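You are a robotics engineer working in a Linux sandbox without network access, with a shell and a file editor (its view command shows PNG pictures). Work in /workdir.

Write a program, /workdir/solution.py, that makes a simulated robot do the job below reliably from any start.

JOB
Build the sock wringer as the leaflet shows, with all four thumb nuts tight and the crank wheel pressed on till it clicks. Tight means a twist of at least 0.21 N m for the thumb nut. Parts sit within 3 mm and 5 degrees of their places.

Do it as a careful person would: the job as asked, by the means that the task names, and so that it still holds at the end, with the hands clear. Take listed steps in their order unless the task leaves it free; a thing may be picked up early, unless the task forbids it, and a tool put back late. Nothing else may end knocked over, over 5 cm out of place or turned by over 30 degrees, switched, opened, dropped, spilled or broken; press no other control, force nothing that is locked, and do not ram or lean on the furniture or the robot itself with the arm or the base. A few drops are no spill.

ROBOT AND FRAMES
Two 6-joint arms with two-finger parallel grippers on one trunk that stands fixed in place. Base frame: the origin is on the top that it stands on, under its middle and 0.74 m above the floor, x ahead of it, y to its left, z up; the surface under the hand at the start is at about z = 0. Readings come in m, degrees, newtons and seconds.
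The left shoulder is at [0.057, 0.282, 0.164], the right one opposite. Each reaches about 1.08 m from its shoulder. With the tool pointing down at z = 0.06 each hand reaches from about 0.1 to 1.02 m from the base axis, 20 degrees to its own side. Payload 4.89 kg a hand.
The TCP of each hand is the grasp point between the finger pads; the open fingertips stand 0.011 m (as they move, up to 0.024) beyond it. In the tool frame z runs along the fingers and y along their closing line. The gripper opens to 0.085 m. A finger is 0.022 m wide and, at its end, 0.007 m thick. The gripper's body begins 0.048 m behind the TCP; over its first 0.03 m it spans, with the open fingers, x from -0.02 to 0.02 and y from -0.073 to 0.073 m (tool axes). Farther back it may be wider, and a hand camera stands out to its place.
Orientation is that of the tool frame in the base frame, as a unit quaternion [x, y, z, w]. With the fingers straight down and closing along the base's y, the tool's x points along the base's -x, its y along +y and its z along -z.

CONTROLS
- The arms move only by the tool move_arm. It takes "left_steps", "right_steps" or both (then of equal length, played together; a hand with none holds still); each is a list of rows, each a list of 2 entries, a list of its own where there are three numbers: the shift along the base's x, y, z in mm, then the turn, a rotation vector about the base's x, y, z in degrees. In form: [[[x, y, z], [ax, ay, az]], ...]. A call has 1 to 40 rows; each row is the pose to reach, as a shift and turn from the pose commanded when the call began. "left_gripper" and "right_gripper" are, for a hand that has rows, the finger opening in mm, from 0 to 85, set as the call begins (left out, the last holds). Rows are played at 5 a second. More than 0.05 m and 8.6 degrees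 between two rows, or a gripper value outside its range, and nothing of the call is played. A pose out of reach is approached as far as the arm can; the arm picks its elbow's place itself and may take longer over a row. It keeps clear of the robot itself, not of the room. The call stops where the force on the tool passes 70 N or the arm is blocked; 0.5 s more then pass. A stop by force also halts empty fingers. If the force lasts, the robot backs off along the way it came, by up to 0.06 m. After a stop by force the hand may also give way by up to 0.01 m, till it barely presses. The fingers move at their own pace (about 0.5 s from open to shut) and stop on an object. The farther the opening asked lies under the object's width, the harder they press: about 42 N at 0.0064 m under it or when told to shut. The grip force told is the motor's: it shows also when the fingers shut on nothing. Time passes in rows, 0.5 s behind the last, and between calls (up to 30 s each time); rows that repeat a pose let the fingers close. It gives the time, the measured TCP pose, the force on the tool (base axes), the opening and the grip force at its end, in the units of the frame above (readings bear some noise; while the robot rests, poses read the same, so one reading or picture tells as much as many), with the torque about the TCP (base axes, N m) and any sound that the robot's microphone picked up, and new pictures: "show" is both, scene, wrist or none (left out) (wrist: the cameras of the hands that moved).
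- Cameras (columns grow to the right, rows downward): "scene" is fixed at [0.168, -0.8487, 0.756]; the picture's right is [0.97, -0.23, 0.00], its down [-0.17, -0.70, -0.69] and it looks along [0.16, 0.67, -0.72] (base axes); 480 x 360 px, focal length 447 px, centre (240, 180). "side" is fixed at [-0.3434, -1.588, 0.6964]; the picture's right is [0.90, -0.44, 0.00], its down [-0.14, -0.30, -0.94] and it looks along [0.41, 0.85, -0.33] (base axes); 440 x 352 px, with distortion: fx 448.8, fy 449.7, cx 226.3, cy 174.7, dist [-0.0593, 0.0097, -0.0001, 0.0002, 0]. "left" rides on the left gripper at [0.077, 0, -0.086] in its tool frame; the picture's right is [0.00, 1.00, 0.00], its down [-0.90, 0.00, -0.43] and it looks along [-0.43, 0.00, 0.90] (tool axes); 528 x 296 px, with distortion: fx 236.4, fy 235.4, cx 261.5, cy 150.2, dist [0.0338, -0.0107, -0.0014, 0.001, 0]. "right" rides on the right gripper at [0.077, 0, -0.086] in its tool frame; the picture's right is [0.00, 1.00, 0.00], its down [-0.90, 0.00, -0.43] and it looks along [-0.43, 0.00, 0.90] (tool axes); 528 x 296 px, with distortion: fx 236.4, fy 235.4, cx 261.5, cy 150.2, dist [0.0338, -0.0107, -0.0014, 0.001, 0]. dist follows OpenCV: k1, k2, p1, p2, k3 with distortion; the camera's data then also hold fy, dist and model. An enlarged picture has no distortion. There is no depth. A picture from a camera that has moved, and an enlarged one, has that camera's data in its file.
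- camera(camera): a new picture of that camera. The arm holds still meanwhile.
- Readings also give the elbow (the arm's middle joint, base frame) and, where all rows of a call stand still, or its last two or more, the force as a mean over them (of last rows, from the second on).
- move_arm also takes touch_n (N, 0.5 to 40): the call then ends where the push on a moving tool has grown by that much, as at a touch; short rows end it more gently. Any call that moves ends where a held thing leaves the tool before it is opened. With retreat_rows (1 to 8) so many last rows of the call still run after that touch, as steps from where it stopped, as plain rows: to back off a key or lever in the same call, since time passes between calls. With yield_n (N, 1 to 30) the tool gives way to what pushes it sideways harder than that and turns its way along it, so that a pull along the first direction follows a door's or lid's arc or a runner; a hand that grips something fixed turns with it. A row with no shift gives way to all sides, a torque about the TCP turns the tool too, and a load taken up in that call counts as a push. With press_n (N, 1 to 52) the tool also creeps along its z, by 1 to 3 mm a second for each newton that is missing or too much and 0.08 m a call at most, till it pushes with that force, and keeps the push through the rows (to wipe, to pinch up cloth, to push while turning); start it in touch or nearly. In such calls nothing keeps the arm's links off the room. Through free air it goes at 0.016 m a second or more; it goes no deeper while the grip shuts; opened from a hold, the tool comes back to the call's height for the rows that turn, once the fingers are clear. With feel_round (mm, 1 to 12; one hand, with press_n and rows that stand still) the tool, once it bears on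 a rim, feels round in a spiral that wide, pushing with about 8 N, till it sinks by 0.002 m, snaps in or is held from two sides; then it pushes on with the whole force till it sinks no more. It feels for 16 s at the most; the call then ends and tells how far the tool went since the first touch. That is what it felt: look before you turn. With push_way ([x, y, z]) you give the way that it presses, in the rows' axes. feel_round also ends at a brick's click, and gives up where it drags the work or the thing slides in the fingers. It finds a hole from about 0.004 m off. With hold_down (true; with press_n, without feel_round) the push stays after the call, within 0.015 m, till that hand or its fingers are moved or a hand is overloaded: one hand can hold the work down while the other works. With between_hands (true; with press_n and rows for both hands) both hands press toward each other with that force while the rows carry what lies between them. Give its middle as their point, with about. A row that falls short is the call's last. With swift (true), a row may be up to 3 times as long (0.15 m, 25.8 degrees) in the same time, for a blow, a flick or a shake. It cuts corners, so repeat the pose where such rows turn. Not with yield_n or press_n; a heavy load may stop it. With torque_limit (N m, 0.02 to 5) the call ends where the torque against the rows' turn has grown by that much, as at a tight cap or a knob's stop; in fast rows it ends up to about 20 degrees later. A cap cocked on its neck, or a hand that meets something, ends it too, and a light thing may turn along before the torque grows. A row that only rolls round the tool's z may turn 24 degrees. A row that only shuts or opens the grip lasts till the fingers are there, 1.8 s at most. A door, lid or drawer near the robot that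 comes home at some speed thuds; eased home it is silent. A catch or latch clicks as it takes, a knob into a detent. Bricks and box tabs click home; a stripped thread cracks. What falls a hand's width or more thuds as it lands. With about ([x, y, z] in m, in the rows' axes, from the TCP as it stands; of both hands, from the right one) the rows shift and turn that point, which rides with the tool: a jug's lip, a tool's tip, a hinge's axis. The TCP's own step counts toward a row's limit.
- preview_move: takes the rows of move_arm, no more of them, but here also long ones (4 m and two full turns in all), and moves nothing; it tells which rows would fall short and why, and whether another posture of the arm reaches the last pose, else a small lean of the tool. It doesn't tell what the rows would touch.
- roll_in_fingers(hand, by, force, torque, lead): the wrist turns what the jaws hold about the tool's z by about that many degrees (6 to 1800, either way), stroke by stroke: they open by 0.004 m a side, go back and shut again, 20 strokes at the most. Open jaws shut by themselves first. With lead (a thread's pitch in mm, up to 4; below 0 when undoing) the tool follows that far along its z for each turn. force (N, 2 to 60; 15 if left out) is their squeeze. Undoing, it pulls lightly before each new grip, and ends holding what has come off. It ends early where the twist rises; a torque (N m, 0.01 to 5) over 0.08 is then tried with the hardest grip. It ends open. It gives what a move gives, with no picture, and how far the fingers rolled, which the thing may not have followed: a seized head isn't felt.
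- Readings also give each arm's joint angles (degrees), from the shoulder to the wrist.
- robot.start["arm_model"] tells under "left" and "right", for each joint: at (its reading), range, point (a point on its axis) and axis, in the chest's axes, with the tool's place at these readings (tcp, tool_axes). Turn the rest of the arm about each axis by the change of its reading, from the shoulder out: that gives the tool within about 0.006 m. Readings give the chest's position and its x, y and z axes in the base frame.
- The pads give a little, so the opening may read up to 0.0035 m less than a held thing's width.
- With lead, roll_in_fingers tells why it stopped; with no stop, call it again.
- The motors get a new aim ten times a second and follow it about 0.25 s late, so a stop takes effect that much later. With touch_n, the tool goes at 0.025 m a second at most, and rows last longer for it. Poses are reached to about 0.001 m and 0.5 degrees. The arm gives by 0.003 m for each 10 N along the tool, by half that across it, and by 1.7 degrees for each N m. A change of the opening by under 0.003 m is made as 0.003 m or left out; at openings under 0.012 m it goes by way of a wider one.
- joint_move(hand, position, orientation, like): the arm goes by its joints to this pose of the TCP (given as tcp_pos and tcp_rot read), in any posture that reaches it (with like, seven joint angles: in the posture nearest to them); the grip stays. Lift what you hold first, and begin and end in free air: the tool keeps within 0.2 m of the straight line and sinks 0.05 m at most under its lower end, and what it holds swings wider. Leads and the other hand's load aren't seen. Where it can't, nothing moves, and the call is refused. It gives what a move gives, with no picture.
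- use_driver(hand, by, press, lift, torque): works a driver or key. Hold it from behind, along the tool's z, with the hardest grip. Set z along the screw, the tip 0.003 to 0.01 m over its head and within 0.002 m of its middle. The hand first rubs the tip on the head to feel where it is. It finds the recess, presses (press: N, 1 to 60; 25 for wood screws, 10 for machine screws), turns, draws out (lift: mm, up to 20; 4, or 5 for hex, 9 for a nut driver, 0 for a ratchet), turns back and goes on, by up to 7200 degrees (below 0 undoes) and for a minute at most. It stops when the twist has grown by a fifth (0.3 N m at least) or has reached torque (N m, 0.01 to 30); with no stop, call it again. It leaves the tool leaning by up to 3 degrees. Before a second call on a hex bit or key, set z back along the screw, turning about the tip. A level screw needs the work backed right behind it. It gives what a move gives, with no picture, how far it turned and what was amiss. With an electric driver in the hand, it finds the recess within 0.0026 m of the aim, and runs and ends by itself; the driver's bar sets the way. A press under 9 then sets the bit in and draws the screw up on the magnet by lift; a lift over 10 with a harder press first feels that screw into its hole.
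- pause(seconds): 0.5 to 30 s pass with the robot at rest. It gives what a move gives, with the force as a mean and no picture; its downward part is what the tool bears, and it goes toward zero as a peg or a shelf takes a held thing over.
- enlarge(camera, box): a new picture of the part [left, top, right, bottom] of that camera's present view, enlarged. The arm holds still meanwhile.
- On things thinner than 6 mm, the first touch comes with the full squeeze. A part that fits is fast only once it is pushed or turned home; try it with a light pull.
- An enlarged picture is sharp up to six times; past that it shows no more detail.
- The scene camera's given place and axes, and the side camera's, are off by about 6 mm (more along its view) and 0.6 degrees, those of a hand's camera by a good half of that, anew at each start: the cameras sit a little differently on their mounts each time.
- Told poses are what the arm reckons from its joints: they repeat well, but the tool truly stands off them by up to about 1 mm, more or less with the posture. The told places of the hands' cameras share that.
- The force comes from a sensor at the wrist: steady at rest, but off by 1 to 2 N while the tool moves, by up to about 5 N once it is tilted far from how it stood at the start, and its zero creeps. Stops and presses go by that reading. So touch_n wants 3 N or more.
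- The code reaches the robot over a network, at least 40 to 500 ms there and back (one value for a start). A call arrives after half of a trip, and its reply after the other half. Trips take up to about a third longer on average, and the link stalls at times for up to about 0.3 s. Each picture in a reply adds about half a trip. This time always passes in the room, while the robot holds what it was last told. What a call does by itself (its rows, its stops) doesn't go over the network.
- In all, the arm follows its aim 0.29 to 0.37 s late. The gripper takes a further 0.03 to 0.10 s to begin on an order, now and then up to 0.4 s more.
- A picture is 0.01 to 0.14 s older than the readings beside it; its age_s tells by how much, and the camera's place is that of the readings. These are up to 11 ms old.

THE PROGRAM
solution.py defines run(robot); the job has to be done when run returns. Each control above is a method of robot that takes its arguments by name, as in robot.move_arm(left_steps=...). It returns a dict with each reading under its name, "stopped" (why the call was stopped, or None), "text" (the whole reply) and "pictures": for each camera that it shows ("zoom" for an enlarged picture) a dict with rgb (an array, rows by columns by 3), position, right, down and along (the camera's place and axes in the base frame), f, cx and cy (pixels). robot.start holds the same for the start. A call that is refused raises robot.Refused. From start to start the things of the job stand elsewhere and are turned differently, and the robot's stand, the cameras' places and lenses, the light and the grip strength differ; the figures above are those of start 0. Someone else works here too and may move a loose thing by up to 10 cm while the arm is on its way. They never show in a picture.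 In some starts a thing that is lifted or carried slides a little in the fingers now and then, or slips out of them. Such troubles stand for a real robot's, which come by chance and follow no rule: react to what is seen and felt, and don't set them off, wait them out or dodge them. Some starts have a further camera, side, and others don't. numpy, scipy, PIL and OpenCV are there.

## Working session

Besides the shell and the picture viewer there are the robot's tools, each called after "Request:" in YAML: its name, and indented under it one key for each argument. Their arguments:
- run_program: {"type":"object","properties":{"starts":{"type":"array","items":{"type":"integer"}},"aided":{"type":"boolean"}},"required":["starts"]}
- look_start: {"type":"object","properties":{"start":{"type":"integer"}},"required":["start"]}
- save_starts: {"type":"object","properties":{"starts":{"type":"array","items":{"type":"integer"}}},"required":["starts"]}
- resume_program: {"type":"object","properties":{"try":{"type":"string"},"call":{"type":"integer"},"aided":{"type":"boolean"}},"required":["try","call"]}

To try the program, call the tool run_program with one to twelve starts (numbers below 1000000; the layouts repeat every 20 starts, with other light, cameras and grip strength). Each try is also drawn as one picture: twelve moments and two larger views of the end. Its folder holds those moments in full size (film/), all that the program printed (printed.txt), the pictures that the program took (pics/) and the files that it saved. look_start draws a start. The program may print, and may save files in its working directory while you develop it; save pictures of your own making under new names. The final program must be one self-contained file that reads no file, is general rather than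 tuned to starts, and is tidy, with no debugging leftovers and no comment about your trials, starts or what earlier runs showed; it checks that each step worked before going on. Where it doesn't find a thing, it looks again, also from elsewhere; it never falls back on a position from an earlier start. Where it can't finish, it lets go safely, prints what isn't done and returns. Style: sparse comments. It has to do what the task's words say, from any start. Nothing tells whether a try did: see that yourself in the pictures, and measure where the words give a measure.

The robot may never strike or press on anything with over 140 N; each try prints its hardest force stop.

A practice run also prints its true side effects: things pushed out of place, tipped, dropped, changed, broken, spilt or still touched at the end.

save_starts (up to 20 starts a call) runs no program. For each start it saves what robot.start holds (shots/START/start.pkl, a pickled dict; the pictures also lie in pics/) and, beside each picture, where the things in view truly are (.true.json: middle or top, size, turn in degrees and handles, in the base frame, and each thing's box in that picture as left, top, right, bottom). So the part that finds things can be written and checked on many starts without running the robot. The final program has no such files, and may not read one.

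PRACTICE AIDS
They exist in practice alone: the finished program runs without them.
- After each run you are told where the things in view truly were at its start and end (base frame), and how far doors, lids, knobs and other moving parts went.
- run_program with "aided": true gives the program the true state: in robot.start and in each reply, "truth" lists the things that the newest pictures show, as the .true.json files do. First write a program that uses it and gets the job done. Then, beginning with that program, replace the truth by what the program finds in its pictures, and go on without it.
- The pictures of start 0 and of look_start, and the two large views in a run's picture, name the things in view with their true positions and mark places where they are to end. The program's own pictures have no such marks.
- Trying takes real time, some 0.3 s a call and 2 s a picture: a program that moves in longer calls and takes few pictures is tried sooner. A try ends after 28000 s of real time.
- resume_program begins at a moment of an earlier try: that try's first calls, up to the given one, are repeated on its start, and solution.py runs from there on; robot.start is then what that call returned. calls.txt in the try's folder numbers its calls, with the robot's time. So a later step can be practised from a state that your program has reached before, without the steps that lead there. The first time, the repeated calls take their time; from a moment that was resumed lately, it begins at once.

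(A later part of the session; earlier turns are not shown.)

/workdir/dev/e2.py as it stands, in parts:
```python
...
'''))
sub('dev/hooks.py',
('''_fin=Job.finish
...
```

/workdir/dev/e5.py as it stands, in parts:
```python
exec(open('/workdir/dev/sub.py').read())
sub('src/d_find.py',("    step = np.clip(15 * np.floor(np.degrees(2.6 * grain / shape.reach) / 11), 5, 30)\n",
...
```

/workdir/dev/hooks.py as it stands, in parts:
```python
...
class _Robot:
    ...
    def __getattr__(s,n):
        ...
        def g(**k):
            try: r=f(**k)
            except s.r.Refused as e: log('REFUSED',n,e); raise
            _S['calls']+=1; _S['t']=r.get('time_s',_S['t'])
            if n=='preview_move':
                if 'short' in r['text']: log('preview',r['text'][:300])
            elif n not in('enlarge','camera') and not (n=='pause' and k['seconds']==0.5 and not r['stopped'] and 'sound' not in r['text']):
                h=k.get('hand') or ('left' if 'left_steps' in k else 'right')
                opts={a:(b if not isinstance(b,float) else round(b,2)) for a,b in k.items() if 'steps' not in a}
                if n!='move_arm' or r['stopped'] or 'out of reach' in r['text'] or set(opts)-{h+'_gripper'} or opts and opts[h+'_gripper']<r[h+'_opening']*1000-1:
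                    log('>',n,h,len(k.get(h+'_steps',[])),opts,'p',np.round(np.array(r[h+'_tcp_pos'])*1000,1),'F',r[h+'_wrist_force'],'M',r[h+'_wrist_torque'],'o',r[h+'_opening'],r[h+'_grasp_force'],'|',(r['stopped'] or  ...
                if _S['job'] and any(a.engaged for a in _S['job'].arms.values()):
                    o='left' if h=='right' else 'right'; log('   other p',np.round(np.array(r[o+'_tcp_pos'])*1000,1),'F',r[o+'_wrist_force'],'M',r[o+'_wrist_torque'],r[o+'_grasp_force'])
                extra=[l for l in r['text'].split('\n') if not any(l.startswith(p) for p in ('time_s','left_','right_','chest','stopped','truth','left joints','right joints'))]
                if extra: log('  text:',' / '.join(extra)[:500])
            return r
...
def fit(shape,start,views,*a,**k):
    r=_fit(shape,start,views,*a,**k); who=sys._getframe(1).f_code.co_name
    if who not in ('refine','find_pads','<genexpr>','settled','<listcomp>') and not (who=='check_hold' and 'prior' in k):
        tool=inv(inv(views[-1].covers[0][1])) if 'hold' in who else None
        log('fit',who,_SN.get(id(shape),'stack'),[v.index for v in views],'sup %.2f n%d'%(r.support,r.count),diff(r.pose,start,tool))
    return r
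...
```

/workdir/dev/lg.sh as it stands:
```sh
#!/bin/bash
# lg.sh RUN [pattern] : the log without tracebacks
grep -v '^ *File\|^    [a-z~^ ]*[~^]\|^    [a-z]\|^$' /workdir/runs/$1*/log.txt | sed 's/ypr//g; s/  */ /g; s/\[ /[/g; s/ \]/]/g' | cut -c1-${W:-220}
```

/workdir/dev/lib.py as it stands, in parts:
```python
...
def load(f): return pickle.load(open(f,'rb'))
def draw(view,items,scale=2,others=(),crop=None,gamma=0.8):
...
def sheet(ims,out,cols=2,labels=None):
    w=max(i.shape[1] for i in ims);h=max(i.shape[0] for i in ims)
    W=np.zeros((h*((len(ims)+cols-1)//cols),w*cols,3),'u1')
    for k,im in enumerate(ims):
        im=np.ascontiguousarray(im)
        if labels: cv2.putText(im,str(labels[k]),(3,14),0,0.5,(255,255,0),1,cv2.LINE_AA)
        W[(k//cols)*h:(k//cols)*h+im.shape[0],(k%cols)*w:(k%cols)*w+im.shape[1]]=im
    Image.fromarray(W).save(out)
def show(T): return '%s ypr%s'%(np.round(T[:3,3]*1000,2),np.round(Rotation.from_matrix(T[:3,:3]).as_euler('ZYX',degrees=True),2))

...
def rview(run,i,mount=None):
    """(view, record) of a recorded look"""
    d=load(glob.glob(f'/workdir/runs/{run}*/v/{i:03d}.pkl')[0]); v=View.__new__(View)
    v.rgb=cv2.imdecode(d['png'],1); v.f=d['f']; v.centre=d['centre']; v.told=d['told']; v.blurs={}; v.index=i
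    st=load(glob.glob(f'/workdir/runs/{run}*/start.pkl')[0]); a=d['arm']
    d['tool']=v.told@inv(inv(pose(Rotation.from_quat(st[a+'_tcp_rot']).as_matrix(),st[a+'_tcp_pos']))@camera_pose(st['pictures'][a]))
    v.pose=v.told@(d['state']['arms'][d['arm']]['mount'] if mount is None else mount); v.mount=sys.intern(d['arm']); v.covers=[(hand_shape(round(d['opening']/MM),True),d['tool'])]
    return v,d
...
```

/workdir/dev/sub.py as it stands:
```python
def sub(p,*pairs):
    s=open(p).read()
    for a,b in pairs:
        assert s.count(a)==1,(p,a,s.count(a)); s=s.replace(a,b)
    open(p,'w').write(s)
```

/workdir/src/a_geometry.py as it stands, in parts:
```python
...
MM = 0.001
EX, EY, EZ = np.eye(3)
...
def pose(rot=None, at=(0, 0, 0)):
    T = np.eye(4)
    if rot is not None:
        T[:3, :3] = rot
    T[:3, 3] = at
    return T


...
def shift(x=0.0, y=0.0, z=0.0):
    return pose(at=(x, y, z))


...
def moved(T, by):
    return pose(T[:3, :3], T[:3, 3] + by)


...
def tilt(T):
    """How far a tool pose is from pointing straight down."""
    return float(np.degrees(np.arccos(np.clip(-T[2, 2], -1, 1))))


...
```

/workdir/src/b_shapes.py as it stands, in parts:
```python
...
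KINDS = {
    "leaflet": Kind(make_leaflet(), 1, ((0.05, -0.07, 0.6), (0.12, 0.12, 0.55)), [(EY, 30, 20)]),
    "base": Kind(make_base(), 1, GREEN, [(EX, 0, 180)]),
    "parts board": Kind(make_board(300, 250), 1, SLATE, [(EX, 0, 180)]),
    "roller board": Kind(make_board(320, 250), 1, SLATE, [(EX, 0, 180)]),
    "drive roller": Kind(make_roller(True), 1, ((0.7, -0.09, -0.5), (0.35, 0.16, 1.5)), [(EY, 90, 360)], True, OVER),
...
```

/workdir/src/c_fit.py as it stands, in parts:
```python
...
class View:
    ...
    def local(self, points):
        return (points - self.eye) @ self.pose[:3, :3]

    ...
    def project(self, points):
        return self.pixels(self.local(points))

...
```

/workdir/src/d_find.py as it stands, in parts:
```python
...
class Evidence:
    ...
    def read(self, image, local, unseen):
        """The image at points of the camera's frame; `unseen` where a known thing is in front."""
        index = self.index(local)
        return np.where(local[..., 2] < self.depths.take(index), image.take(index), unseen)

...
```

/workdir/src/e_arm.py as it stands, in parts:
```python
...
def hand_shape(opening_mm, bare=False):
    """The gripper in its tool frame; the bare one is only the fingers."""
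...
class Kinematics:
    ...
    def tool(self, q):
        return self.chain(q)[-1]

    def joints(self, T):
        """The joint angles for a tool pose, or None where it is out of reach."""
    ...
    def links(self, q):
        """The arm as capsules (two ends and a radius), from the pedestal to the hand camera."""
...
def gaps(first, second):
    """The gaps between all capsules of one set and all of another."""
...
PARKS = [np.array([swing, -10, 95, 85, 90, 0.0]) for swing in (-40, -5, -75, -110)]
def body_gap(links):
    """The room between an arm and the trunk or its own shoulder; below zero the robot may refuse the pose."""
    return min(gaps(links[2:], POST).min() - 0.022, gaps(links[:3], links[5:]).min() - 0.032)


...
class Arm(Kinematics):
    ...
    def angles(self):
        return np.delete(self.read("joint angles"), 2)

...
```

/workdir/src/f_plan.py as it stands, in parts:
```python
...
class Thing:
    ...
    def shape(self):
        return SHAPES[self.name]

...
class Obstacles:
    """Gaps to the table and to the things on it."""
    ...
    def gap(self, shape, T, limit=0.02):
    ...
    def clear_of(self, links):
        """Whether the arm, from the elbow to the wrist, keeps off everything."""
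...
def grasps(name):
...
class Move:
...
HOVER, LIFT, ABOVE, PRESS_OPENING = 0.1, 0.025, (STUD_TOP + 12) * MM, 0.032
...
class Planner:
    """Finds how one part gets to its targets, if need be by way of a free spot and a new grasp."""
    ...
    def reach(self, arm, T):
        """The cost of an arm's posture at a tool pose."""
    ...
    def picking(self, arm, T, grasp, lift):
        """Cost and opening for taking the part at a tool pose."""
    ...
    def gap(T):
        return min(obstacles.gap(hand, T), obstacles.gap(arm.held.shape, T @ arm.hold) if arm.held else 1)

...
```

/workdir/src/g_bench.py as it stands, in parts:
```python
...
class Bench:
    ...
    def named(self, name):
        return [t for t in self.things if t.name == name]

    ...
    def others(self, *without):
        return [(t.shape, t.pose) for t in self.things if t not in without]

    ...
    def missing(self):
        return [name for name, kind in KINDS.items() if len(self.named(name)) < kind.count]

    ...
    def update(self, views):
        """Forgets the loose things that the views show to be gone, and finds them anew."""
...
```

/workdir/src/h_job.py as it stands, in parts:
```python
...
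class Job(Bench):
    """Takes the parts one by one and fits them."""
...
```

```bash
cd /workdir; W=250 dev/lg.sh 030_start41 | awk '$2>1130 && $2<1240' | grep -v "refine update\|text:" | head -50; echo; W=260 dev/lg.sh 030_start41 | grep -i "70 N\|overload\|passed"
```

```text
 764 1130.1 fit check_hold nut [116] sup 0.45 n71 d[-0.25 -0.85 -0.04] r[-0.04 0.08 -0.]
 764 1130.1 hold d[-0.15 -0.83 -0.14] r[-0.04 0.08 -0.]
 769 1132.7 fit sight_base stack [117] sup 0.67 n270 d[-0.38 0.78 -0.05] r[-0. 0.01 -0.11]
 770 1135.1 screw Move(left w28 o40 rel40 drop0 cost0.24 final lean0 at [416.3 -225.2 133.4] [-30.7 0. 0.])
 771 1138.8 > move_arm left 16 {'touch_n': 4} p [416.9 -225. 159.5] F [0.6, -0.1, -0.1] M [-0.04, 0.17, -0.01] o 0.0269 41.0 | row 15 (left): TOUCH
 772 1143.9 > move_arm left 3 {'press_n': 5, 'push_way': [-0.0, -0.0, -1.0], 'feel_round': 3} p [416.8 -224.9 159.5] F [0.8, 0.1, 0.2] M [-0.02, 0.14, 0.01] o 0.0269 41.5 | row 3 (left): it sank and bears again, or is held from two sides (M)
 772 1143.9 nut left 5.6
 772 1143.9 screw -> True 0.1s
 774 1147.8 == checkpoint 774
 774 1147.8 advance nut ..
 774 1147.8 choose -> [nut[46.5 128.7 11.4] [4.6 28.9 0.], Move(left w28 o40 rel40 drop0 cost1.34 final lean15 at [418.4 -65.2 133.4] [-15.7 0. 0.])] 1.3s
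 774 1147.8 approach nut[46.5 128.7 11.4] [4.6 28.9 0.] Move(left w28 o40 rel40 drop0 cost1.34 final lean15 at [418.4 -65.2 133.4] [-15.7 0. 0.]) ..
 775 1152.7 > move_arm left 15 {'left_gripper': 40.0} p [29.9 46.7 170.3] F [0.7, -0.7, 0.0] M [0.11, 0.14, 0.01] o 0.0403 0.1 | 
 775 1152.7 !! travel left [21.5 58.6 164.1] [156.5 0. -180.] a pose was out of reach
 783 1159.5 refine inspect nut [118, 119] Fit(0.64/0.96 n164 [49.6 127.6 5.6] [5. 3.9 -1.5]) d[3.08 -1.09 -5.81] r[0.63 -25.08 0.84]
 783 1159.5 locate nut [118, 119] 2.4s Fit(0.64/0.97 n161 [49.7 127.3 5.2] [122. 0.6 4.3])
 783 1159.5 inspect -> True 2.6s
 783 1159.5 choose -> [nut[49.9 128.5 7.5] [0. 0. 0.], Move(left w28 o40 rel40 drop0 cost0.63 final lean0 at [358.3 -224.4 133.4] [14.3 0. 0.])] 0.7s
 787 1167.1 refine inspect nut [118, 119, 120] Fit(0.52/0.97 n244 [49.7 127.6 5.4] [-3.3 3.3 -1.2]) d[-0.22 -0.87 -2.11] r[-1.15 3.35 -3.27]
 787 1167.1 locate nut [118, 119, 120] 3.3s Fit(0.52/0.99 n243 [49.7 127.4 5.6] [-14.1 2.4 -3.5])
 787 1167.1 inspect -> False 3.6s
 787 1167.1 !! approach Failure the nut is not where it was
 787 1167.1 !! advance Failure the nut is not where it was
 787 1167.1 recover
 796 1180.8 fit find_base stack [121] sup 0.58 n572 d[0.33 -1.01 -0.] r[-0. -0. 0.06]
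 796 1180.8 fit find_base stack [121] sup 0.25 n572 d[-0.96 2. -0.] r[-0. -0. -2.7]
 796 1180.8 fit find_base stack [121] sup 0.24 n567 d[-2.04 -0.54 0.] r[0. 0. 0.12]
 796 1180.8 fit find_base stack [121] sup 0.33 n567 d[-2.28 -1.32 0.] r[-0. 0. -0.36]
 796 1180.8 fit find_base stack [121] sup 0.15 n562 d[-1.38 0.47 -0.] r[-0. -0. 0.36]
 796 1180.8 fit find_base stack [121] sup 0.14 n548 d[0.43 1.45 0.] r[-0. -0. 0.42]
 796 1180.8 fit find_base stack [121] sup 0.16 n634 d[-0.34 -0.04 0.] r[0. -0. -0.71]
 796 1180.8 examine .
 803 1192.4 !! travel left [89.6 221.9 319.7] [176.2 -7.9 -158.3] a pose is out of reach
 815 1201.1 detect nut [122, 123, 124] 0.4s [Fit(0.80/0.97 n244 [49.9 128.6 8.5] [-1.7 0.8 -0.6])]
 815 1201.1 == checkpoint 815
 815 1201.1 advance nut ..
 815 1201.1 choose -> [nut[50. 128.7 7.5] [-0. -0. -0.], Move(left w28 o40 rel40 drop0 cost0.63 final lean0 at [358.7 -225.4 133.5] [14.3 -0. -0.])] 0.8s
 815 1201.1 approach nut[50. 128.7 7.5] [-0. -0. -0.] Move(left w28 o40 rel40 drop0 cost0.63 final lean0 at [358.7 -225.4 133.5] [14.3 -0. -0.]) ..
 823 1211.7 refine inspect nut [125, 126] Fit(0.57/0.91 n166 [49.3 129.7 8.5] [-1.8 -0.1 2.3]) d[-0.71 0.98 0.95] r[2.25 -0.09 -1.83]
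 823 1211.7 locate nut [125, 126] 2.3s Fit(0.58/0.93 n167 [49.2 129.7 8.5] [-116.3 2. -1.8])
 823 1211.7 inspect -> True 2.6s
 823 1211.7 choose -> [nut[49.1 129.1 7.5] [-0. -0. 0.], Move(left w28 o40 rel40 drop0 cost0.63 final lean0 at [358.7 -225.4 133.5] [14.3 -0. -0.])] 0.6s
 824 1211.7 approach -> Move(left w28 o40 rel40 drop0 cost0.63 final lean0 at [358.7 -225.4 133.5] [14.3 -0. -0.]) 3.4s
 824 1211.7 take nut[49.1 129.1 7.5] [-0. -0. 0.] Move(left w28 o40 rel40 drop0 cost0.63 final lean0 at [358.7 -225.4 133.5] [14.3 -0. -0.])
 828 1223.5 > move_arm left 12 {'touch_n': 7} p [49.2 129.3 28.1] F [0.5, 0.5, -0.2] M [-0.05, 0.11, 0.01] o 0.0399 0.1 | 
 829 1225.4 > move_arm left 3 {'left_gripper': 19.6} p [49.2 129.3 28.1] F [0.6, 0.2, -0.5] M [-0.02, 0.13, 0.0] o 0.0279 40.5 | 
 830 1227.6 put Move(left w28 o40 rel40 drop0 cost0.63 final lean0 at [358.7 -225.4 133.5] [14.3 -0. -0.])
 838 1233.9 fit check_hold nut [127] sup 0.24 n75 d[-0.23 -0.25 -0.05] r[-0.01 0.11 -0.]
 838 1233.9 hold d[0.66 -0.95 -1.45] r[-0.14 0.85 0.]
 843 1236.4 fit sight_base stack [128] sup 0.64 n295 d[-0.02 0.86 -0.06] r[-0. -0. 0.05]

 499 709.5 > move_arm left 2 {'touch_n': 5} p [361.3 -64.6 126.4] F [-3.4, 1.7, -0.7] M [-0.01, 0.13, 0.0] o 0.0164 32.4 | row 2 (left): the force on the tool passed its limit at 70 N (the readings are from after the stop) (M)
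 499 709.5 text: stops so far: 1, the hardest at 70 N
 500 711.5 text: stops so far: 1, the hardest at 70 N
 501 713.9 text: stops so far: 1, the hardest at 70 N
 506 719.0 text: stops so far: 1, the hardest at 70 N
 510 722.3 text: stops so far: 1, the hardest at 70 N
 515 726.1 text: stops so far: 1, the hardest at 70 N
 516 727.9 text: stops so far: 1, the hardest at 70 N
 517 729.5 text: stops so far: 1, the hardest at 70 N
 518 732.6 text: stops so far: 1, the hardest at 70 N
 519 734.4 text: stops so far: 1, the hardest at 70 N
 520 736.5 text: stops so far: 1, the hardest at 70 N
 521 740.9 text: stops so far: 1, the hardest at 70 N
 530 746.1 text: stops so far: 1, the hardest at 70 N
 531 750.7 text: stops so far: 1, the hardest at 70 N
 532 752.3 text: stops so far: 1, the hardest at 70 N
 533 754.6 text: stops so far: 1, the hardest at 70 N
 538 768.3 text: stops so far: 1, the hardest at 70 N
 541 772.4 text: stops so far: 1, the hardest at 70 N
 545 778.8 text: stops so far: 1, the hardest at 70 N
 546 780.6 text: stops so far: 1, the hardest at 70 N
 547 783.7 text: stops so far: 1, the hardest at 70 N
 548 785.5 text: stops so far: 1, the hardest at 70 N
 549 787.6 text: stops so far: 1, the hardest at 70 N
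 550 793.9 text: stops so far: 1, the hardest at 70 N
 554 797.0 text: stops so far: 1, the hardest at 70 N
 555 798.6 text: stops so far: 1, the hardest at 70 N
 556 801.5 text: stops so far: 1, the hardest at 70 N
 557 803.5 text: stops so far: 1, the hardest at 70 N
 558 805.0 text: stops so far: 1, the hardest at 70 N
 559 807.4 text: stops so far: 1, the hardest at 70 N
 560 810.5 text: stops so far: 1, the hardest at 70 N
 563 813.6 text: stops so far: 1, the hardest at 70 N
 567 817.3 text: stops so far: 1, the hardest at 70 N
 568 819.1 text: stops so far: 1, the hardest at 70 N
 569 822.2 text: stops so far: 1, the hardest at 70 N
 570 824.4 text: stops so far: 1, the hardest at 70 N
 571 826.6 text: stops so far: 1, the hardest at 70 N
 572 830.8 text: stops so far: 1, the hardest at 70 N
 583 836.7 text: stops so far: 1, the hardest at 70 N
 584 838.3 text: stops so far: 1, the hardest at 70 N
 585 841.2 text: stops so far: 1, the hardest at 70 N
 586 848.4 text: the left tool went since the first touch: [0.0014, -0.0002, -0.0248] / stops so far: 1, the hardest at 70 N
 587 849.3 text: stops so far: 1, the hardest at 70 N
 588 851.3 text: stops so far: 1, the hardest at 70 N
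 589 853.7 text: stops so far: 1, the hardest at 70 N
 594 860.6 text: stops so far: 1, the hardest at 70 N
 597 864.5 text: stops so far: 1, the hardest at 70 N
 600 870.1 text: stops so far: 1, the hardest at 70 N
 604 874.6 text: stops so far: 1, the hardest at 70 N
 605 876.4 text: stops so far: 1, the hardest at 70 N
 606 879.6 text: stops so far: 1, the hardest at 70 N
 607 881.3 text: stops so far: 1, the hardest at 70 N
 608 883.5 text: stops so far: 1, the hardest at 70 N
 609 889.1 text: stops so far: 1, the hardest at 70 N
 613 892.3 text: stops so far: 1, the hardest at 70 N
 614 895.2 text: stops so far: 1, the hardest at 70 N
 615 897.3 text: stops so far: 1, the hardest at 70 N
 616 898.9 text: stops so far: 1, the hardest at 70 N
 617 901.2 text: stops so far: 1, the hardest at 70 N
 618 908.6 text: stops so far: 1, the hardest at 70 N
 619 913.0 text: stops so far: 1, the hardest at 70 N
 622 917.0 text: stops so far: 1, the hardest at 70 N
 626 922.7 text: stops so far: 1, the hardest at 70 N
 627 924.5 text: stops so far: 1, the hardest at 70 N
 628 927.6 text: stops so far: 1, the hardest at 70 N
 629 929.8 text: stops so far: 1, the hardest at 70 N
 630 932.0 text: stops so far: 1, the hardest at 70 N
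 631 939.6 text: stops so far: 1, the hardest at 70 N
 635 942.8 text: stops so far: 1, the hardest at 70 N
 636 945.7 text: stops so far: 1, the hardest at 70 N
 637 947.8 text: stops so far: 1, the hardest at 70 N
 638 949.3 text: stops so far: 1, the hardest at 70 N
 639 951.7 text: stops so far: 1, the hardest at 70 N
 640 955.8 text: stops so far: 1, the hardest at 70 N
 644 959.1 text: stops so far: 1, the hardest at 70 N
 649 962.9 text: stops so far: 1, the hardest at 70 N
 650 964.6 text: stops so far: 1, the hardest at 70 N
 651 967.8 text: stops so far: 1, the hardest at 70 N
 652 970.0 text: stops so far: 1, the hardest at 70 N
 653 972.3 text: stops so far: 1, the hardest at 70 N
 654 977.3 text: stops so far: 1, the hardest at 70 N
 664 982.7 text: stops so far: 1, the hardest at 70 N
 665 984.3 text: stops so far: 1, the hardest at 70 N
 666 986.5 text: stops so far: 1, the hardest at 70 N
 667 991.2 text: the right tool went since the first touch: [-0.0006, 0.0, -0.0108] / stops so far: 1, the hardest at 70 N
 668 992.3 text: stops so far: 1, the hardest at 70 N
 669 999.5 text: the right tool went since the first touch: [-0.0016, 0.0001, -0.0248] / stops so far: 1, the hardest at 70 N
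 670 1000.7 text: stops so far: 1, the hardest at 70 N
 671 1002.3 text: stops so far: 1, the hardest at 70 N
 672 1004.6 text: stops so far: 1, the hardest at 70 N
 677 1009.6 text: stops so far: 1, the hardest at 70 N
 681 1012.9 text: stops so far: 1, the hardest at 70 N
 686 1016.9 text: stops so far: 1, the hardest at 70 N
 687 1018.7 text: stops so far: 1, the hardest at 70 N
 688 1021.8 text: stops so far: 1, the hardest at 70 N
 689 1023.4 text: stops so far: 1, the hardest at 70 N
 690 1025.5 text: stops so far: 1, the hardest at 70 N
 691 1029.4 text: stops so far: 1, the hardest at 70 N
 704 1035.6 text: stops so far: 1, the hardest at 70 N
 705 1037.9 text: stops so far: 1, the hardest at 70 N
 706 1043.0 text: the right tool went since the first touch: [-0.0008, 0.0009, -0.0088] / stops so far: 1, the hardest at 70 N
 707 1044.2 text: stops so far: 1, the hardest at 70 N
 708 1045.7 text: stops so far: 1, the hardest at 70 N
 709 1048.1 text: stops so far: 1, the hardest at 70 N
 713 1056.0 text: stops so far: 1, the hardest at 70 N
 714 1059.4 text: stops so far: 1, the hardest at 70 N
 718 1062.7 text: stops so far: 1, the hardest at 70 N
 723 1069.2 text: stops so far: 1, the hardest at 70 N
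 724 1071.0 text: stops so far: 1, the hardest at 70 N
 725 1072.5 text: stops so far: 1, the hardest at 70 N
 726 1075.7 text: stops so far: 1, the hardest at 70 N
 727 1077.9 text: stops so far: 1, the hardest at 70 N
 728 1080.0 text: stops so far: 1, the hardest at 70 N
 729 1083.8 text: stops so far: 1, the hardest at 70 N
 738 1089.1 text: stops so far: 1, the hardest at 70 N
 739 1092.5 text: stops so far: 1, the hardest at 70 N
 740 1096.9 text: the left tool went since the first touch: [0.0, -0.0001, 0.0] / stops so far: 1, the hardest at 70 N
 741 1098.5 text: stops so far: 1, the hardest at 70 N
 742 1100.8 text: stops so far: 1, the hardest at 70 N
 743 1105.4 text: stops so far: 1, the hardest at 70 N
 747 1108.7 text: stops so far: 1, the hardest at 70 N
 752 1114.9 text: stops so far: 1, the hardest at 70 N
 753 1116.7 text: stops so far: 1, the hardest at 70 N
 754 1119.8 text: stops so far: 1, the hardest at 70 N
 755 1122.0 text: stops so far: 1, the hardest at 70 N
 756 1124.2 text: stops so far: 1, the hardest at 70 N
 757 1129.0 text: stops so far: 1, the hardest at 70 N
 770 1135.1 text: stops so far: 1, the hardest at 70 N
 771 1138.8 text: stops so far: 1, the hardest at 70 N
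 772 1143.9 text: the left tool went since the first touch: [0.0, 0.0001, 0.0] / stops so far: 1, the hardest at 70 N
 773 1145.5 text: stops so far: 1, the hardest at 70 N
 774 1147.8 text: stops so far: 1, the hardest at 70 N
 775 1152.7 text: left hand out of reach, approached as far as the arm can: row 14 (row 14: the arm would meet the robot's body; short by 0.015 m and 1.0 degrees) / stops so far: 1, the hardest at 70 N
 776 1154.9 text: stops so far: 1, the hardest at 70 N
 780 1158.4 text: stops so far: 1, the hardest at 70 N
 784 1165.9 text: stops so far: 1, the hardest at 70 N
 788 1176.0 text: stops so far: 1, the hardest at 70 N
 789 1179.6 text: stops so far: 1, the hardest at 70 N
 797 1186.3 text: stops so far: 1, the hardest at 70 N
 798 1191.3 text: stops so far: 1, the hardest at 70 N
 804 1195.8 text: stops so far: 1, the hardest at 70 N
 810 1200.0 text: stops so far: 1, the hardest at 70 N
 816 1207.0 text: stops so far: 1, the hardest at 70 N
 820 1210.5 text: stops so far: 1, the hardest at 70 N
 825 1217.0 text: stops so far: 1, the hardest at 70 N
 826 1218.8 text: stops so far: 1, the hardest at 70 N
 827 1220.3 text: stops so far: 1, the hardest at 70 N
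 828 1223.5 text: stops so far: 1, the hardest at 70 N
 829 1225.4 text: stops so far: 1, the hardest at 70 N
 830 1227.6 text: stops so far: 1, the hardest at 70 N
 831 1232.8 text: stops so far: 1, the hardest at 70 N
 844 1238.9 text: stops so far: 1, the hardest at 70 N
 845 1240.4 text: stops so far: 1, the hardest at 70 N
 846 1244.0 text: stops so far: 1, the hardest at 70 N
 847 1248.7 text: the left tool went since the first touch: [-0.0001, 0.0001, 0.0] / stops so far: 1, the hardest at 70 N
 848 1250.3 text: stops so far: 1, the hardest at 70 N
 849 1252.6 text: stops so far: 1, the hardest at 70 N
 850 1260.6 text: stops so far: 1, the hardest at 70 N
 854 1263.9 text: stops so far: 1, the hardest at 70 N
 859 1274.4 text: stops so far: 1, the hardest at 70 N
 860 1276.2 text: stops so far: 1, the hardest at 70 N
 861 1279.4 text: stops so far: 1, the hardest at 70 N
 862 1281.5 text: stops so far: 1, the hardest at 70 N
 863 1283.7 text: stops so far: 1, the hardest at 70 N
 864 1287.1 text: stops so far: 1, the hardest at 70 N
 872 1291.3 text: stops so far: 1, the hardest at 70 N
 873 1292.8 text: stops so far: 1, the hardest at 70 N
 874 1295.8 text: stops so far: 1, the hardest at 70 N
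 875 1297.6 text: stops so far: 1, the hardest at 70 N
 876 1299.1 text: stops so far: 1, the hardest at 70 N
 877 1301.5 text: stops so far: 1, the hardest at 70 N
 878 1306.2 text: stops so far: 1, the hardest at 70 N
 882 1309.5 text: stops so far: 1, the hardest at 70 N
 887 1315.8 text: stops so far: 1, the hardest at 70 N
 888 1317.6 text: stops so far: 1, the hardest at 70 N
 889 1320.8 text: stops so far: 1, the hardest at 70 N
 890 1322.3 text: stops so far: 1, the hardest at 70 N
 891 1324.5 text: stops so far: 1, the hardest at 70 N
 892 1328.3 text: stops so far: 1, the hardest at 70 N
 903 1334.1 text: stops so far: 1, the hardest at 70 N
 904 1337.7 text: stops so far: 1, the hardest at 70 N
 905 1342.4 text: the left tool went since the first touch: [-0.0001, 0.0001, 0.0] / stops so far: 1, the hardest at 70 N
 906 1344.0 text: stops so far: 1, the hardest at 70 N
 907 1346.3 text: stops so far: 1, the hardest at 70 N
 908 1356.5 text: stops so far: 1, the hardest at 70 N
 909 1359.3 text: stops so far: 1, the hardest at 70 N
 913 1363.4 text: stops so far: 1, the hardest at 70 N
 918 1375.5 text: stops so far: 1, the hardest at 70 N
 919 1377.3 text: stops so far: 1, the hardest at 70 N
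 920 1380.4 text: stops so far: 1, the hardest at 70 N
 921 1382.0 text: stops so far: 1, the hardest at 70 N
 922 1384.2 text: stops so far: 1, the hardest at 70 N
 923 1392.6 text: stops so far: 1, the hardest at 70 N
 936 1398.9 text: stops so far: 1, the hardest at 70 N
 937 1404.3 text: stops so far: 1, the hardest at 70 N
 938 1405.8 text: stops so far: 1, the hardest at 70 N
 939 1408.2 text: stops so far: 1, the hardest at 70 N
 943 1415.2 text: stops so far: 1, the hardest at 70 N
 944 1417.4 text: stops so far: 1, the hardest at 70 N
 945 1421.4 text: stops so far: 1, the hardest at 70 N
 946 1422.9 text: stops so far: 1, the hardest at 70 N
 947 1427.3 text: stops so far: 1, the hardest at 70 N
 948 1431.3 text: stops so far: 1, the hardest at 70 N
 949 1433.6 text: stops so far: 1, the hardest at 70 N
 950 1435.0 text: heard: snap / stops so far: 1, the hardest at 70 N
 951 1437.2 text: stops so far: 1, the hardest at 70 N
 952 1438.7 text: stops so far: 1, the hardest at 70 N
 953 1440.3 text: stops so far: 1, the hardest at 70 N
 954 1441.9 text: stops so far: 1, the hardest at 70 N
 955 1444.6 text: stops so far: 1, the hardest at 70 N
 956 1446.2 text: stops so far: 1, the hardest at 70 N
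 957 1447.9 text: stops so far: 1, the hardest at 70 N
 958 1449.5 text: stops so far: 1, the hardest at 70 N
 959 1451.8 text: stops so far: 1, the hardest at 70 N
 960 1453.4 text: stops so far: 1, the hardest at 70 N
 961 1455.4 text: stops so far: 1, the hardest at 70 N
 962 1460.2 text: stops so far: 1, the hardest at 70 N
 963 1464.5 text: stops so far: 1, the hardest at 70 N
 964 1469.3 text: stops so far: 1, the hardest at 70 N
 965 1472.5 text: stops so far: 1, the hardest at 70 N
 979 1482.6 text: stops so far: 1, the hardest at 70 N
 980 1485.8 text: stops so far: 1, the hardest at 70 N
```

```bash
cd /workdir; python3 - <<'EOF'
exec(open('/workdir/dev/sub.py').read())
sub('dev/hooks.py',("'chest','stopped','truth'","'chest','stopped','stops so far','truth'"))
EOF
sed -i "s/grep -v '^ \*File/grep -v 'text: stops so far\\\\|^ *File/" dev/lg.sh; W=210 dev/lg.sh 030_start41 | awk '$1>=484 && $1<=505' | cut -d' ' -f2- | head -24; echo; W=200 dev/lg.sh 030_start53 | awk '$2>1395 && $2<1470' | grep -v "other p\|find_base" | head -30
```

```text
484 687.7 > move_arm left 12 {'touch_n': 7} p [293.8 135.7 35.9] F [-0.1, -0.3, 0.3] M [0.06, 0.04, 0.0] o 0.03 0.1 | 
485 689.3 > move_arm left 3 {'left_gripper': 10.0} p [293.8 135.7 35.9] F [-0.2, -0.1, 0.6] M [0.05, 0.04, 0.01] o 0.0145 23.5 | 
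486 691.5 put Move(left w18 o30 rel30 drop0 cost0.22 final lean0 at [362. -65.1 108.] [-61.6 0. 0.])
490 696.4 fit check_hold spring [77] sup 0.40 n35 d[0.03 -0.15 0.01] r[-0.01 0.09 0.]
490 696.4 hold d[0.04 -0.15 -0.49] r[-0.01 0.09 -0.1]
495 698.0 fit sight_base stack [78] sup 0.73 n346 d[-0.29 -0.13 -0.01] r[0. 0. -0.05]
497 702.6 > move_arm left 18 {'touch_n': 5} p [362.3 -64.7 162.7] F [1.0, -0.5, 1.0] M [0.07, 0.09, 0.0] o 0.0145 23.4 | row 7 (left): TOUCH
498 708.3 > move_arm left 3 {'press_n': 7, 'push_way': [-0.0, -0.0, -1.0], 'feel_round': 4} p [362.4 -65.3 127.4] F [0.6, -0.3, 1.1] M [0.03, 0.13, -0.01] o 0.0168 34.0 | row 3 (left): it sank and bears again,
498 708.3 text: the left tool went since the first touch: [0.0005, -0.0004, -0.0355]
499 709.5 > move_arm left 2 {'touch_n': 5} p [361.3 -64.6 126.4] F [-3.4, 1.7, -0.7] M [-0.01, 0.13, 0.0] o 0.0164 32.4 | row 2 (left): the force on the tool passed its limit at 70 N (the readings are from aft
505 715.0 verify spring[361.8 -65.2 108.] [0. 0. 0.] ..
505 715.0 refine verify spring [79] Fit(0.79/0.94 n44 [360.8 -65.3 106.1] [2.8 -0.5 -0.2]) d[-1.06 -0.09 -1.89] r[-0.2 -0.52 2.76]
505 715.0 == checkpoint 505
505 715.0 advance spring ..
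505 715.0 choose -> [spring[294.1 185.7 16.] [0. -0. -0.], Move(left w18 o30 rel30 drop0 cost0.22 final lean0 at [415.2 -226.8 108.] [-46.6 0. 0.])] 0.4s
505 715.0 approach spring[294.1 185.7 16.] [0. -0. -0.] Move(left w18 o30 rel30 drop0 cost0.22 final lean0 at [415.2 -226.8 108.] [-46.6 0. 0.]) ..

 754 1395.4 fit sight_base stack [117] sup 0.64 n159 d[0.66 0.26 -0.13] r[-0.01 -0. 0.04]
 756 1401.9 slip_on Move(right w54 o66 rel66 drop0 cost3.98 final lean33 at [391.6 -19. 82.9] [82.8 90. 0.])
 757 1407.6 > move_arm right 23 {'touch_n': 6} p [388.3 -15.2 95.2] F [0.9, 6.0, -1.0] M [-0.02, 0.02, -0.14] o 0.0536 22.6 | 
 757 1407.6 slip_on -> True 0.0s
 766 1414.0 verify crank[391.6 -19. 82.9] [82.8 90. 0.] ..
 766 1414.0 refine verify crank [118] Fit(0.89/0.75 n107 [391.4 -17.2 81.3] [-92.5 81.4 -176.8]) d[-0.18 1.79 -1.53] r[-8.6 0.49 1.44]
 766 1414.0 == checkpoint 766
 766 1414.0 press_crank
 769 1430.4 > move_arm right 15 {'touch_n': 8} p [373.8 -160.8 152.3] F [0.0, -0.2, 0.8] M [0.03, 0.01, -0.01] o 0.0304 0.1 | 
 770 1432.2 > move_arm right 3 {'right_gripper': 0.0} p [373.9 -160.8 152.5] F [-0.2, 0.2, 1.0] M [-0.06, 0.02, 0.0] o 0.0161 38.3 | 
 772 1441.1 > move_arm left 15 {'touch_n': 8} p [396.6 21. 92.1] F [-1.5, 1.2, 0.0] M [-0.12, -0.09, 0.16] o 0.0325 0.0 | 
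 773 1443.4 > move_arm left 12 {'touch_n': 6} p [395.8 13.2 92.] F [-1.6, 1.1, 0.8] M [-0.03, -0.13, 0.16] o 0.0325 0.0 | row 7 (left): TOUCH
 774 1445.1 > move_arm left 3 {'press_n': 30, 'push_way': [-0.12522151254035863, -0.9921288085712987, -0.0]} p [395.9 8.1 93.] F [0.6, 24.5, -0.2] M [0.03, -0.16, 0.21] o 0.0333 1.9 | 
 775 1447.4 > move_arm left 3 {'press_n': 45, 'push_way': [-0.12522151254035863, -0.9921288085712987, -0.0]} p [395.2 3.6 93.5] F [3.1, 34.7, 1.4] M [0.26, -0.14, 0.09] o 0.0311 6.9 | 
 775 1447.4 text: heard: snap
 776 1449.8 > move_arm left 7 {} p [395.8 15.2 92.] F [-1.6, 0.2, 0.4] M [0.03, -0.16, 0.16] o 0.0318 0.0 | row 6 (left): the held thing left the tool (M)
 776 1449.8 !! press_crank Blocked stopped in row 6 (left hand): the held thing left the tool; the commanded pose is now the measured one
 776 1449.8 recover
 789 1468.2 examine .
```

```bash
cd /workdir; cat dev/t33.py | head -30; cat > dev/t53.py <<'EOF'
exec(open('/workdir/dev/t33.py').read().split('if __name__')[0].split('#main')[0])
EOF
```

```text
exec(open('/workdir/dev/lib.py').read())
class R: pass
def job_at(run,cp=None):
    d=glob.glob(f'/workdir/runs/{run}*')[0]; r=R(); r.start=load(d+'/start.pkl'); job=Job(r)
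    st=load(sorted(glob.glob(d+'/cp*.pkl'))[-1] if cp is None else d+'/cp%04d.pkl'%cp); job.arms['left'].readings.update(st['readings']); job.things=[Thing(*t) for t in st['things']]
    for n,a in st['arms'].items(): job.arms[n].mount=a['mount']
    return job
def brief(x): return None if x is None else 'Move(%s w%.0f o%.0f rel%.0f drop%.0f cost%.2f %s lean%.0f)'%(x.arm.name,x.grasp.width*1000,x.opening*1000,x.release*1000,x.drop*1000,x.cost,'final' if x.target.final else 'stage',tilt(x.target.pose@x.grasp.pose))
if __name__=='__main__':
  for run,cp in (('019_start3',198),('019_start8',162),('018_start12',None)):
    job=job_at(run,cp)
    for name,k in (('lower roller',2),('drive roller',4)):
        t=time.time(); part,m=job.choose(job.named(name),STEPS[k][2]); 
        if m is None: print(run,name,None); continue
        T=part.pose@m.grasp.pose; print(run,name,brief(m),T[:3,2],'gap %.3f'%body_gap(m.arm.links(m.arm.joints(T))),m.arm.joints(T).round(),'%.1fs'%(time.time()-t))
```

```bash
cd /workdir; cat >> dev/lib.py <<'EOF'
class _R: pass
def job_of(run,st):
    d=glob.glob(f'/workdir/runs/{run}*')[0]; r=_R(); r.start=load(d+'/start.pkl'); job=Job(r)
    if isinstance(st,str): st=load(d+f'/v/{int(st):03d}.pkl')['state']
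    elif not isinstance(st,dict): st=load(sorted(glob.glob(d+'/cp*.pkl'))[-1] if st is None else d+'/cp%04d.pkl'%st)
    job.arms['left'].readings.update(st['readings']); job.things=[Thing(*t) for t in st['things']]
    for n,a in st['arms'].items():
        A=job.arms[n]; A.mount=a['mount']; A.aim=A.pose; A.hold=a['hold']; A.held=None if a['held'] is None else job.things[a['held']]
    return job
def brief(x): return None if x is None else 'Move(%s w%.0f o%.0f rel%.0f drop%.0f cost%.2f %s lean%.0f)'%(x.arm.name,x.grasp.width*1000,x.opening*1000,x.release*1000,x.drop*1000,x.cost,'final' if x.target.final else 'stage',tilt(x.target.pose@x.grasp.pose))
def ypr(p,a): return pose(Rotation.from_euler('ZYX',a,degrees=True).as_matrix(),np.array(p)*MM)
EOF
cat > dev/t53.py <<'EOF'
exec(open('/workdir/dev/lib.py').read())
for run,st,name,T in (('030_start44',489,'left',None),('030_start55','40','right',ypr((268.4,311.1,146.3),(-86.9,-9.6,179.6)))):
    job=job_of(run,st); arm=job.arms[name]; goal=PARKS[0] if T is None else arm.joints(T); ob=Obstacles(job.things)
    a=arm.joints(arm.pose); print(run,'start',a.round(),'goal',goal.round(),'other',arm.other.angles.round()); other=arm.other.links(arm.other.angles)
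    for t in np.linspace(0,1,9):
        q=a+t*(goal-a); L=arm.links(q); print('  %.2f body %.3f arm %.3f links %s hand %.3f'%(t,body_gap(L),gaps(L[2:],other).min(),ob.clear_of(L),ob.gap(hand_shape(30),arm.tool(q))),[round(gaps(L[2:],arm.other.links(p)).min(),3) for p in PARKS])
EOF
python3 dev/t53.py
```

```text
030_start44 start [53. 47. 60. 65. 74. 17.] goal [-40. -10.  95.  85.  90.   0.] other [ -5. -10.  95.  84.  90.  -1.]
  0.00 body 0.106 arm 0.046 links True hand 0.020 [np.float64(0.024), np.float64(0.046), np.float64(0.043), np.float64(0.133)]
  0.12 body 0.150 arm 0.068 links True hand 0.003 [np.float64(0.167), np.float64(0.067), np.float64(0.175), np.float64(0.253)]
  0.25 body 0.175 arm 0.179 links True hand 0.020 [np.float64(0.306), np.float64(0.178), np.float64(0.318), np.float64(0.38)]
  0.38 body 0.176 arm 0.273 links True hand 0.020 [np.float64(0.367), np.float64(0.272), np.float64(0.412), np.float64(0.462)]
  0.50 body 0.173 arm 0.377 links True hand 0.020 [np.float64(0.399), np.float64(0.376), np.float64(0.447), np.float64(0.495)]
  0.62 body 0.178 arm 0.430 links True hand 0.020 [np.float64(0.419), np.float64(0.43), np.float64(0.47), np.float64(0.515)]
  0.75 body 0.186 arm 0.436 links True hand 0.020 [np.float64(0.425), np.float64(0.436), np.float64(0.479), np.float64(0.52)]
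  0.88 body 0.201 arm 0.434 links True hand 0.020 [np.float64(0.417), np.float64(0.435), np.float64(0.474), np.float64(0.512)]
  1.00 body 0.221 arm 0.412 links True hand 0.020 [np.float64(0.397), np.float64(0.412), np.float64(0.456), np.float64(0.491)]
030_start55 start [ 58.  41.  59. 100.  90. -35.] goal [ 65.  45.  54.  91.  94. -27.] other [-40. -10.  95.  85.  90.   0.]
  0.00 body 0.083 arm 0.062 links True hand 0.020 [np.float64(0.061), np.float64(-0.003), np.float64(0.043), np.float64(0.089)]
  0.12 body 0.079 arm 0.052 links True hand 0.020 [np.float64(0.051), np.float64(0.006), np.float64(0.033), np.float64(0.078)]
  0.25 body 0.074 arm 0.041 links True hand 0.020 [np.float64(0.041), np.float64(0.016), np.float64(0.023), np.float64(0.067)]
  0.38 body 0.069 arm 0.031 links True hand 0.020 [np.float64(0.03), np.float64(0.027), np.float64(0.014), np.float64(0.056)]
  0.50 body 0.064 arm 0.021 links True hand 0.020 [np.float64(0.02), np.float64(0.038), np.float64(0.005), np.float64(0.045)]
  0.62 body 0.059 arm 0.011 links True hand 0.020 [np.float64(0.01), np.float64(0.05), np.float64(-0.004), np.float64(0.034)]
  0.75 body 0.054 arm 0.001 links True hand 0.020 [np.float64(0.0), np.float64(0.062), np.float64(-0.013), np.float64(0.023)]
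  0.88 body 0.049 arm -0.009 links True hand 0.020 [np.float64(-0.009), np.float64(0.07), np.float64(-0.02), np.float64(0.012)]
  1.00 body 0.044 arm -0.018 links True hand 0.020 [np.float64(-0.019), np.float64(0.06), np.float64(-0.027), np.float64(0.001)]
```

```bash
cd /workdir; cat > dev/t54.py <<'EOF'
exec(open('/workdir/dev/lib.py').read())
job=job_of('030_start55',None); print(job.arms['left'].shoulder,job.missing())
for t in job.things:
    if t.loose and t.pose[1,3]>0: print(t.name,show(t.pose))
st=load('runs/030_start55/start.pkl')['pictures']
a=cv2.resize(np.asarray(st['scene']['rgb'])[60:300,200:480],None,fx=2,fy=2)
sheet([a,cv2.resize(draw(rview('030_start55',7)[0],job.others(),1,job.others()),None,fx=.7,fy=.7,interpolation=cv2.INTER_AREA)],'pics/a.png',1)
part=[t for t in job.named('spring') if t.loose][0]; P=Planner(job.arms.values(),part,job.things,[]); C=collections.Counter()
for g in grasps('spring'):
    T=part.pose@g.pose
    if tilt(T)>=62: continue
    for arm in job.arms.values():
        q=arm.joints(T)
        why='ik' if q is None else 'body' if body_gap(arm.links(q))<-0.028 else 'reach' if P.reach(arm,T)==np.inf else 'hover' if P.reach(arm,T@shift(z=-HOVER))==np.inf else 'lift' if P.reach(arm,moved(T,LIFT*EZ))==np.inf else 'hand' if P.picking(arm,T,g,LIFT)[0]==np.inf else 'ok'
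        C[arm.name,why]+=1
print(C)
EOF
python3 dev/t54.py
```

```text
[0.0601 0.42   0.1641] []
nut [223.05 124.87  15.5 ] ypr[ 0. -0. -0.]
nut [ 63.22 249.81   7.5 ] ypr[ 0. -0. -0.]
nut [388.99  63.15  15.5 ] ypr[-0.  0.  0.]
nut [222.93 184.67  15.5 ] ypr[0. 0. 0.]
spring [201.74 288.49   8.  ] ypr[-0. -0. -0.]
Counter({('left', 'ik'): 349, ('right', 'reach'): 222, ('left', 'hand'): 206, ('right', 'hand'): 152, ('right', 'ik'): 96, ('right', 'body'): 79, ('right', 'hover'): 47, ('left', 'body'): 30, ('left', 'hover'): 15, ('right', 'lift'): 4})
```

View /workdir/pics/a.png

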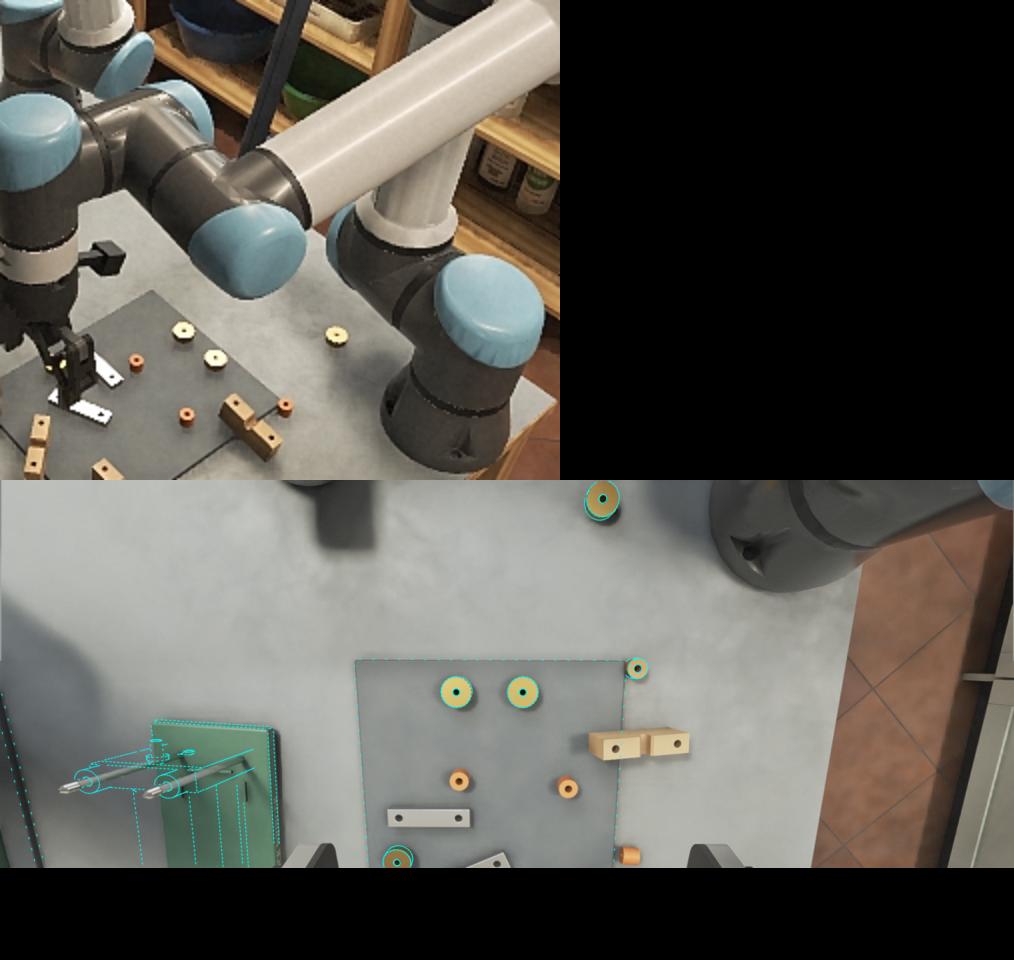

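```bash
cd /workdir; grep -h "fit check_hold" runs/030*/log.txt | awk '{k=$5; if($5=="lower"||$5=="drive")k=$5; for(i=1;i<=NF;i++) if($i=="sup") s=$(i+1); a[k]=a[k]" "s} END{for(k in a) print k,a[k]}' | cut -c1-330; cat > dev/t55.py <<'EOF'
exec(open('/workdir/dev/lib.py').read())
ims=[]; K=KINDS['nut']
for run,i in (('030_start41',119),('030_start41',120),('030_start41',126),('030_start41',116),('030_start41',127),('030_start53',105)):
    v,d=rview(run,i); N=[T for n,T,s in d['state']['things'] if n=='nut']; T=min(N,key=lambda T:np.linalg.norm(v.project(T[:3,3])-np.array(v.rgb.shape[1::-1])/2))
    f=fit(K.shape,T,[v],(),(3,2,1,0.6)); print(d['why'],f.support,v.rgb.shape,v.f*MM/v.local(T[:3,3])[2])
    s=11/(v.f*MM/v.local(T[:3,3])[2]); im=draw(v,[(K.shape,f.pose)],s); p=(v.project(f.pose[:3,3])*s).astype(int)
    ims.append(np.pad(im,((200,200),(200,200),(0,0)))[p[1]:p[1]+400,p[0]:p[0]+400])
sheet(ims,'pics/a.png',3)
EOF
python3 dev/t55.py
```

```text
nut  0.51 0.45 0.24 0.29 0.48 0.52 0.50 0.55 0.58 0.54 0.48 0.56 0.32
block  0.88 0.88 0.88 0.85 0.88 0.85 0.82 0.87 0.83 0.85 0.65 0.84 0.56 0.88 0.88 0.91 0.43 0.29 0.92 0.87 0.92 0.91 0.91 0.86 0.89 0.83 0.87 0.92 0.87 0.91 0.86
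lower  0.86 0.86 0.84 0.84 0.73 0.70 0.80 0.84 0.81 0.91 0.70 0.91 0.85 0.73 0.81 0.89
plate  0.76 0.66 0.79 0.80 0.82 0.83 0.19 0.82 0.88 0.81 0.72 0.80 0.71 0.80
drive  0.89 0.84 0.82 0.78 0.85 0.81 0.78 0.74 0.84 0.82 0.72 0.89 0.74 0.77 0.88 0.83 0.77 0.82
crank  0.82 0.38 0.67
bridge  0.74 0.73 0.78
spring  0.40 0.44 0.40 0.39 0.46 0.75 0.41 0.45 0.36 0.48 0.40 0.51 0.47 0.49 0.36 0.44 0.49 0.46 0.47 0.19 0.43 0.53 0.51 0.56 0.55 0.46 0.49 0.42 0.78 0.33 0.42 0.40 0.48 0.41
tray  0.72 0.81 0.75 0.88 0.44 0.97 0.54 0.81 0.85 0.93 0.78 0.90 0.88 0.96
approach 0.5719771526390517 (557, 527, 3) 6.2822539196781495
approach 0.6262850835703575 (555, 528, 3) 6.34803114885726
approach 0.6237923102965357 (560, 527, 3) 6.443299678820727
check_hold 0.49608806918602555 (824, 998, 3) 10.172992242504499
check_hold 0.5201408486555114 (815, 991, 3) 10.792628243521495
aim_at 0.660662012193494 (557, 989, 3) 4.571377753683632
```

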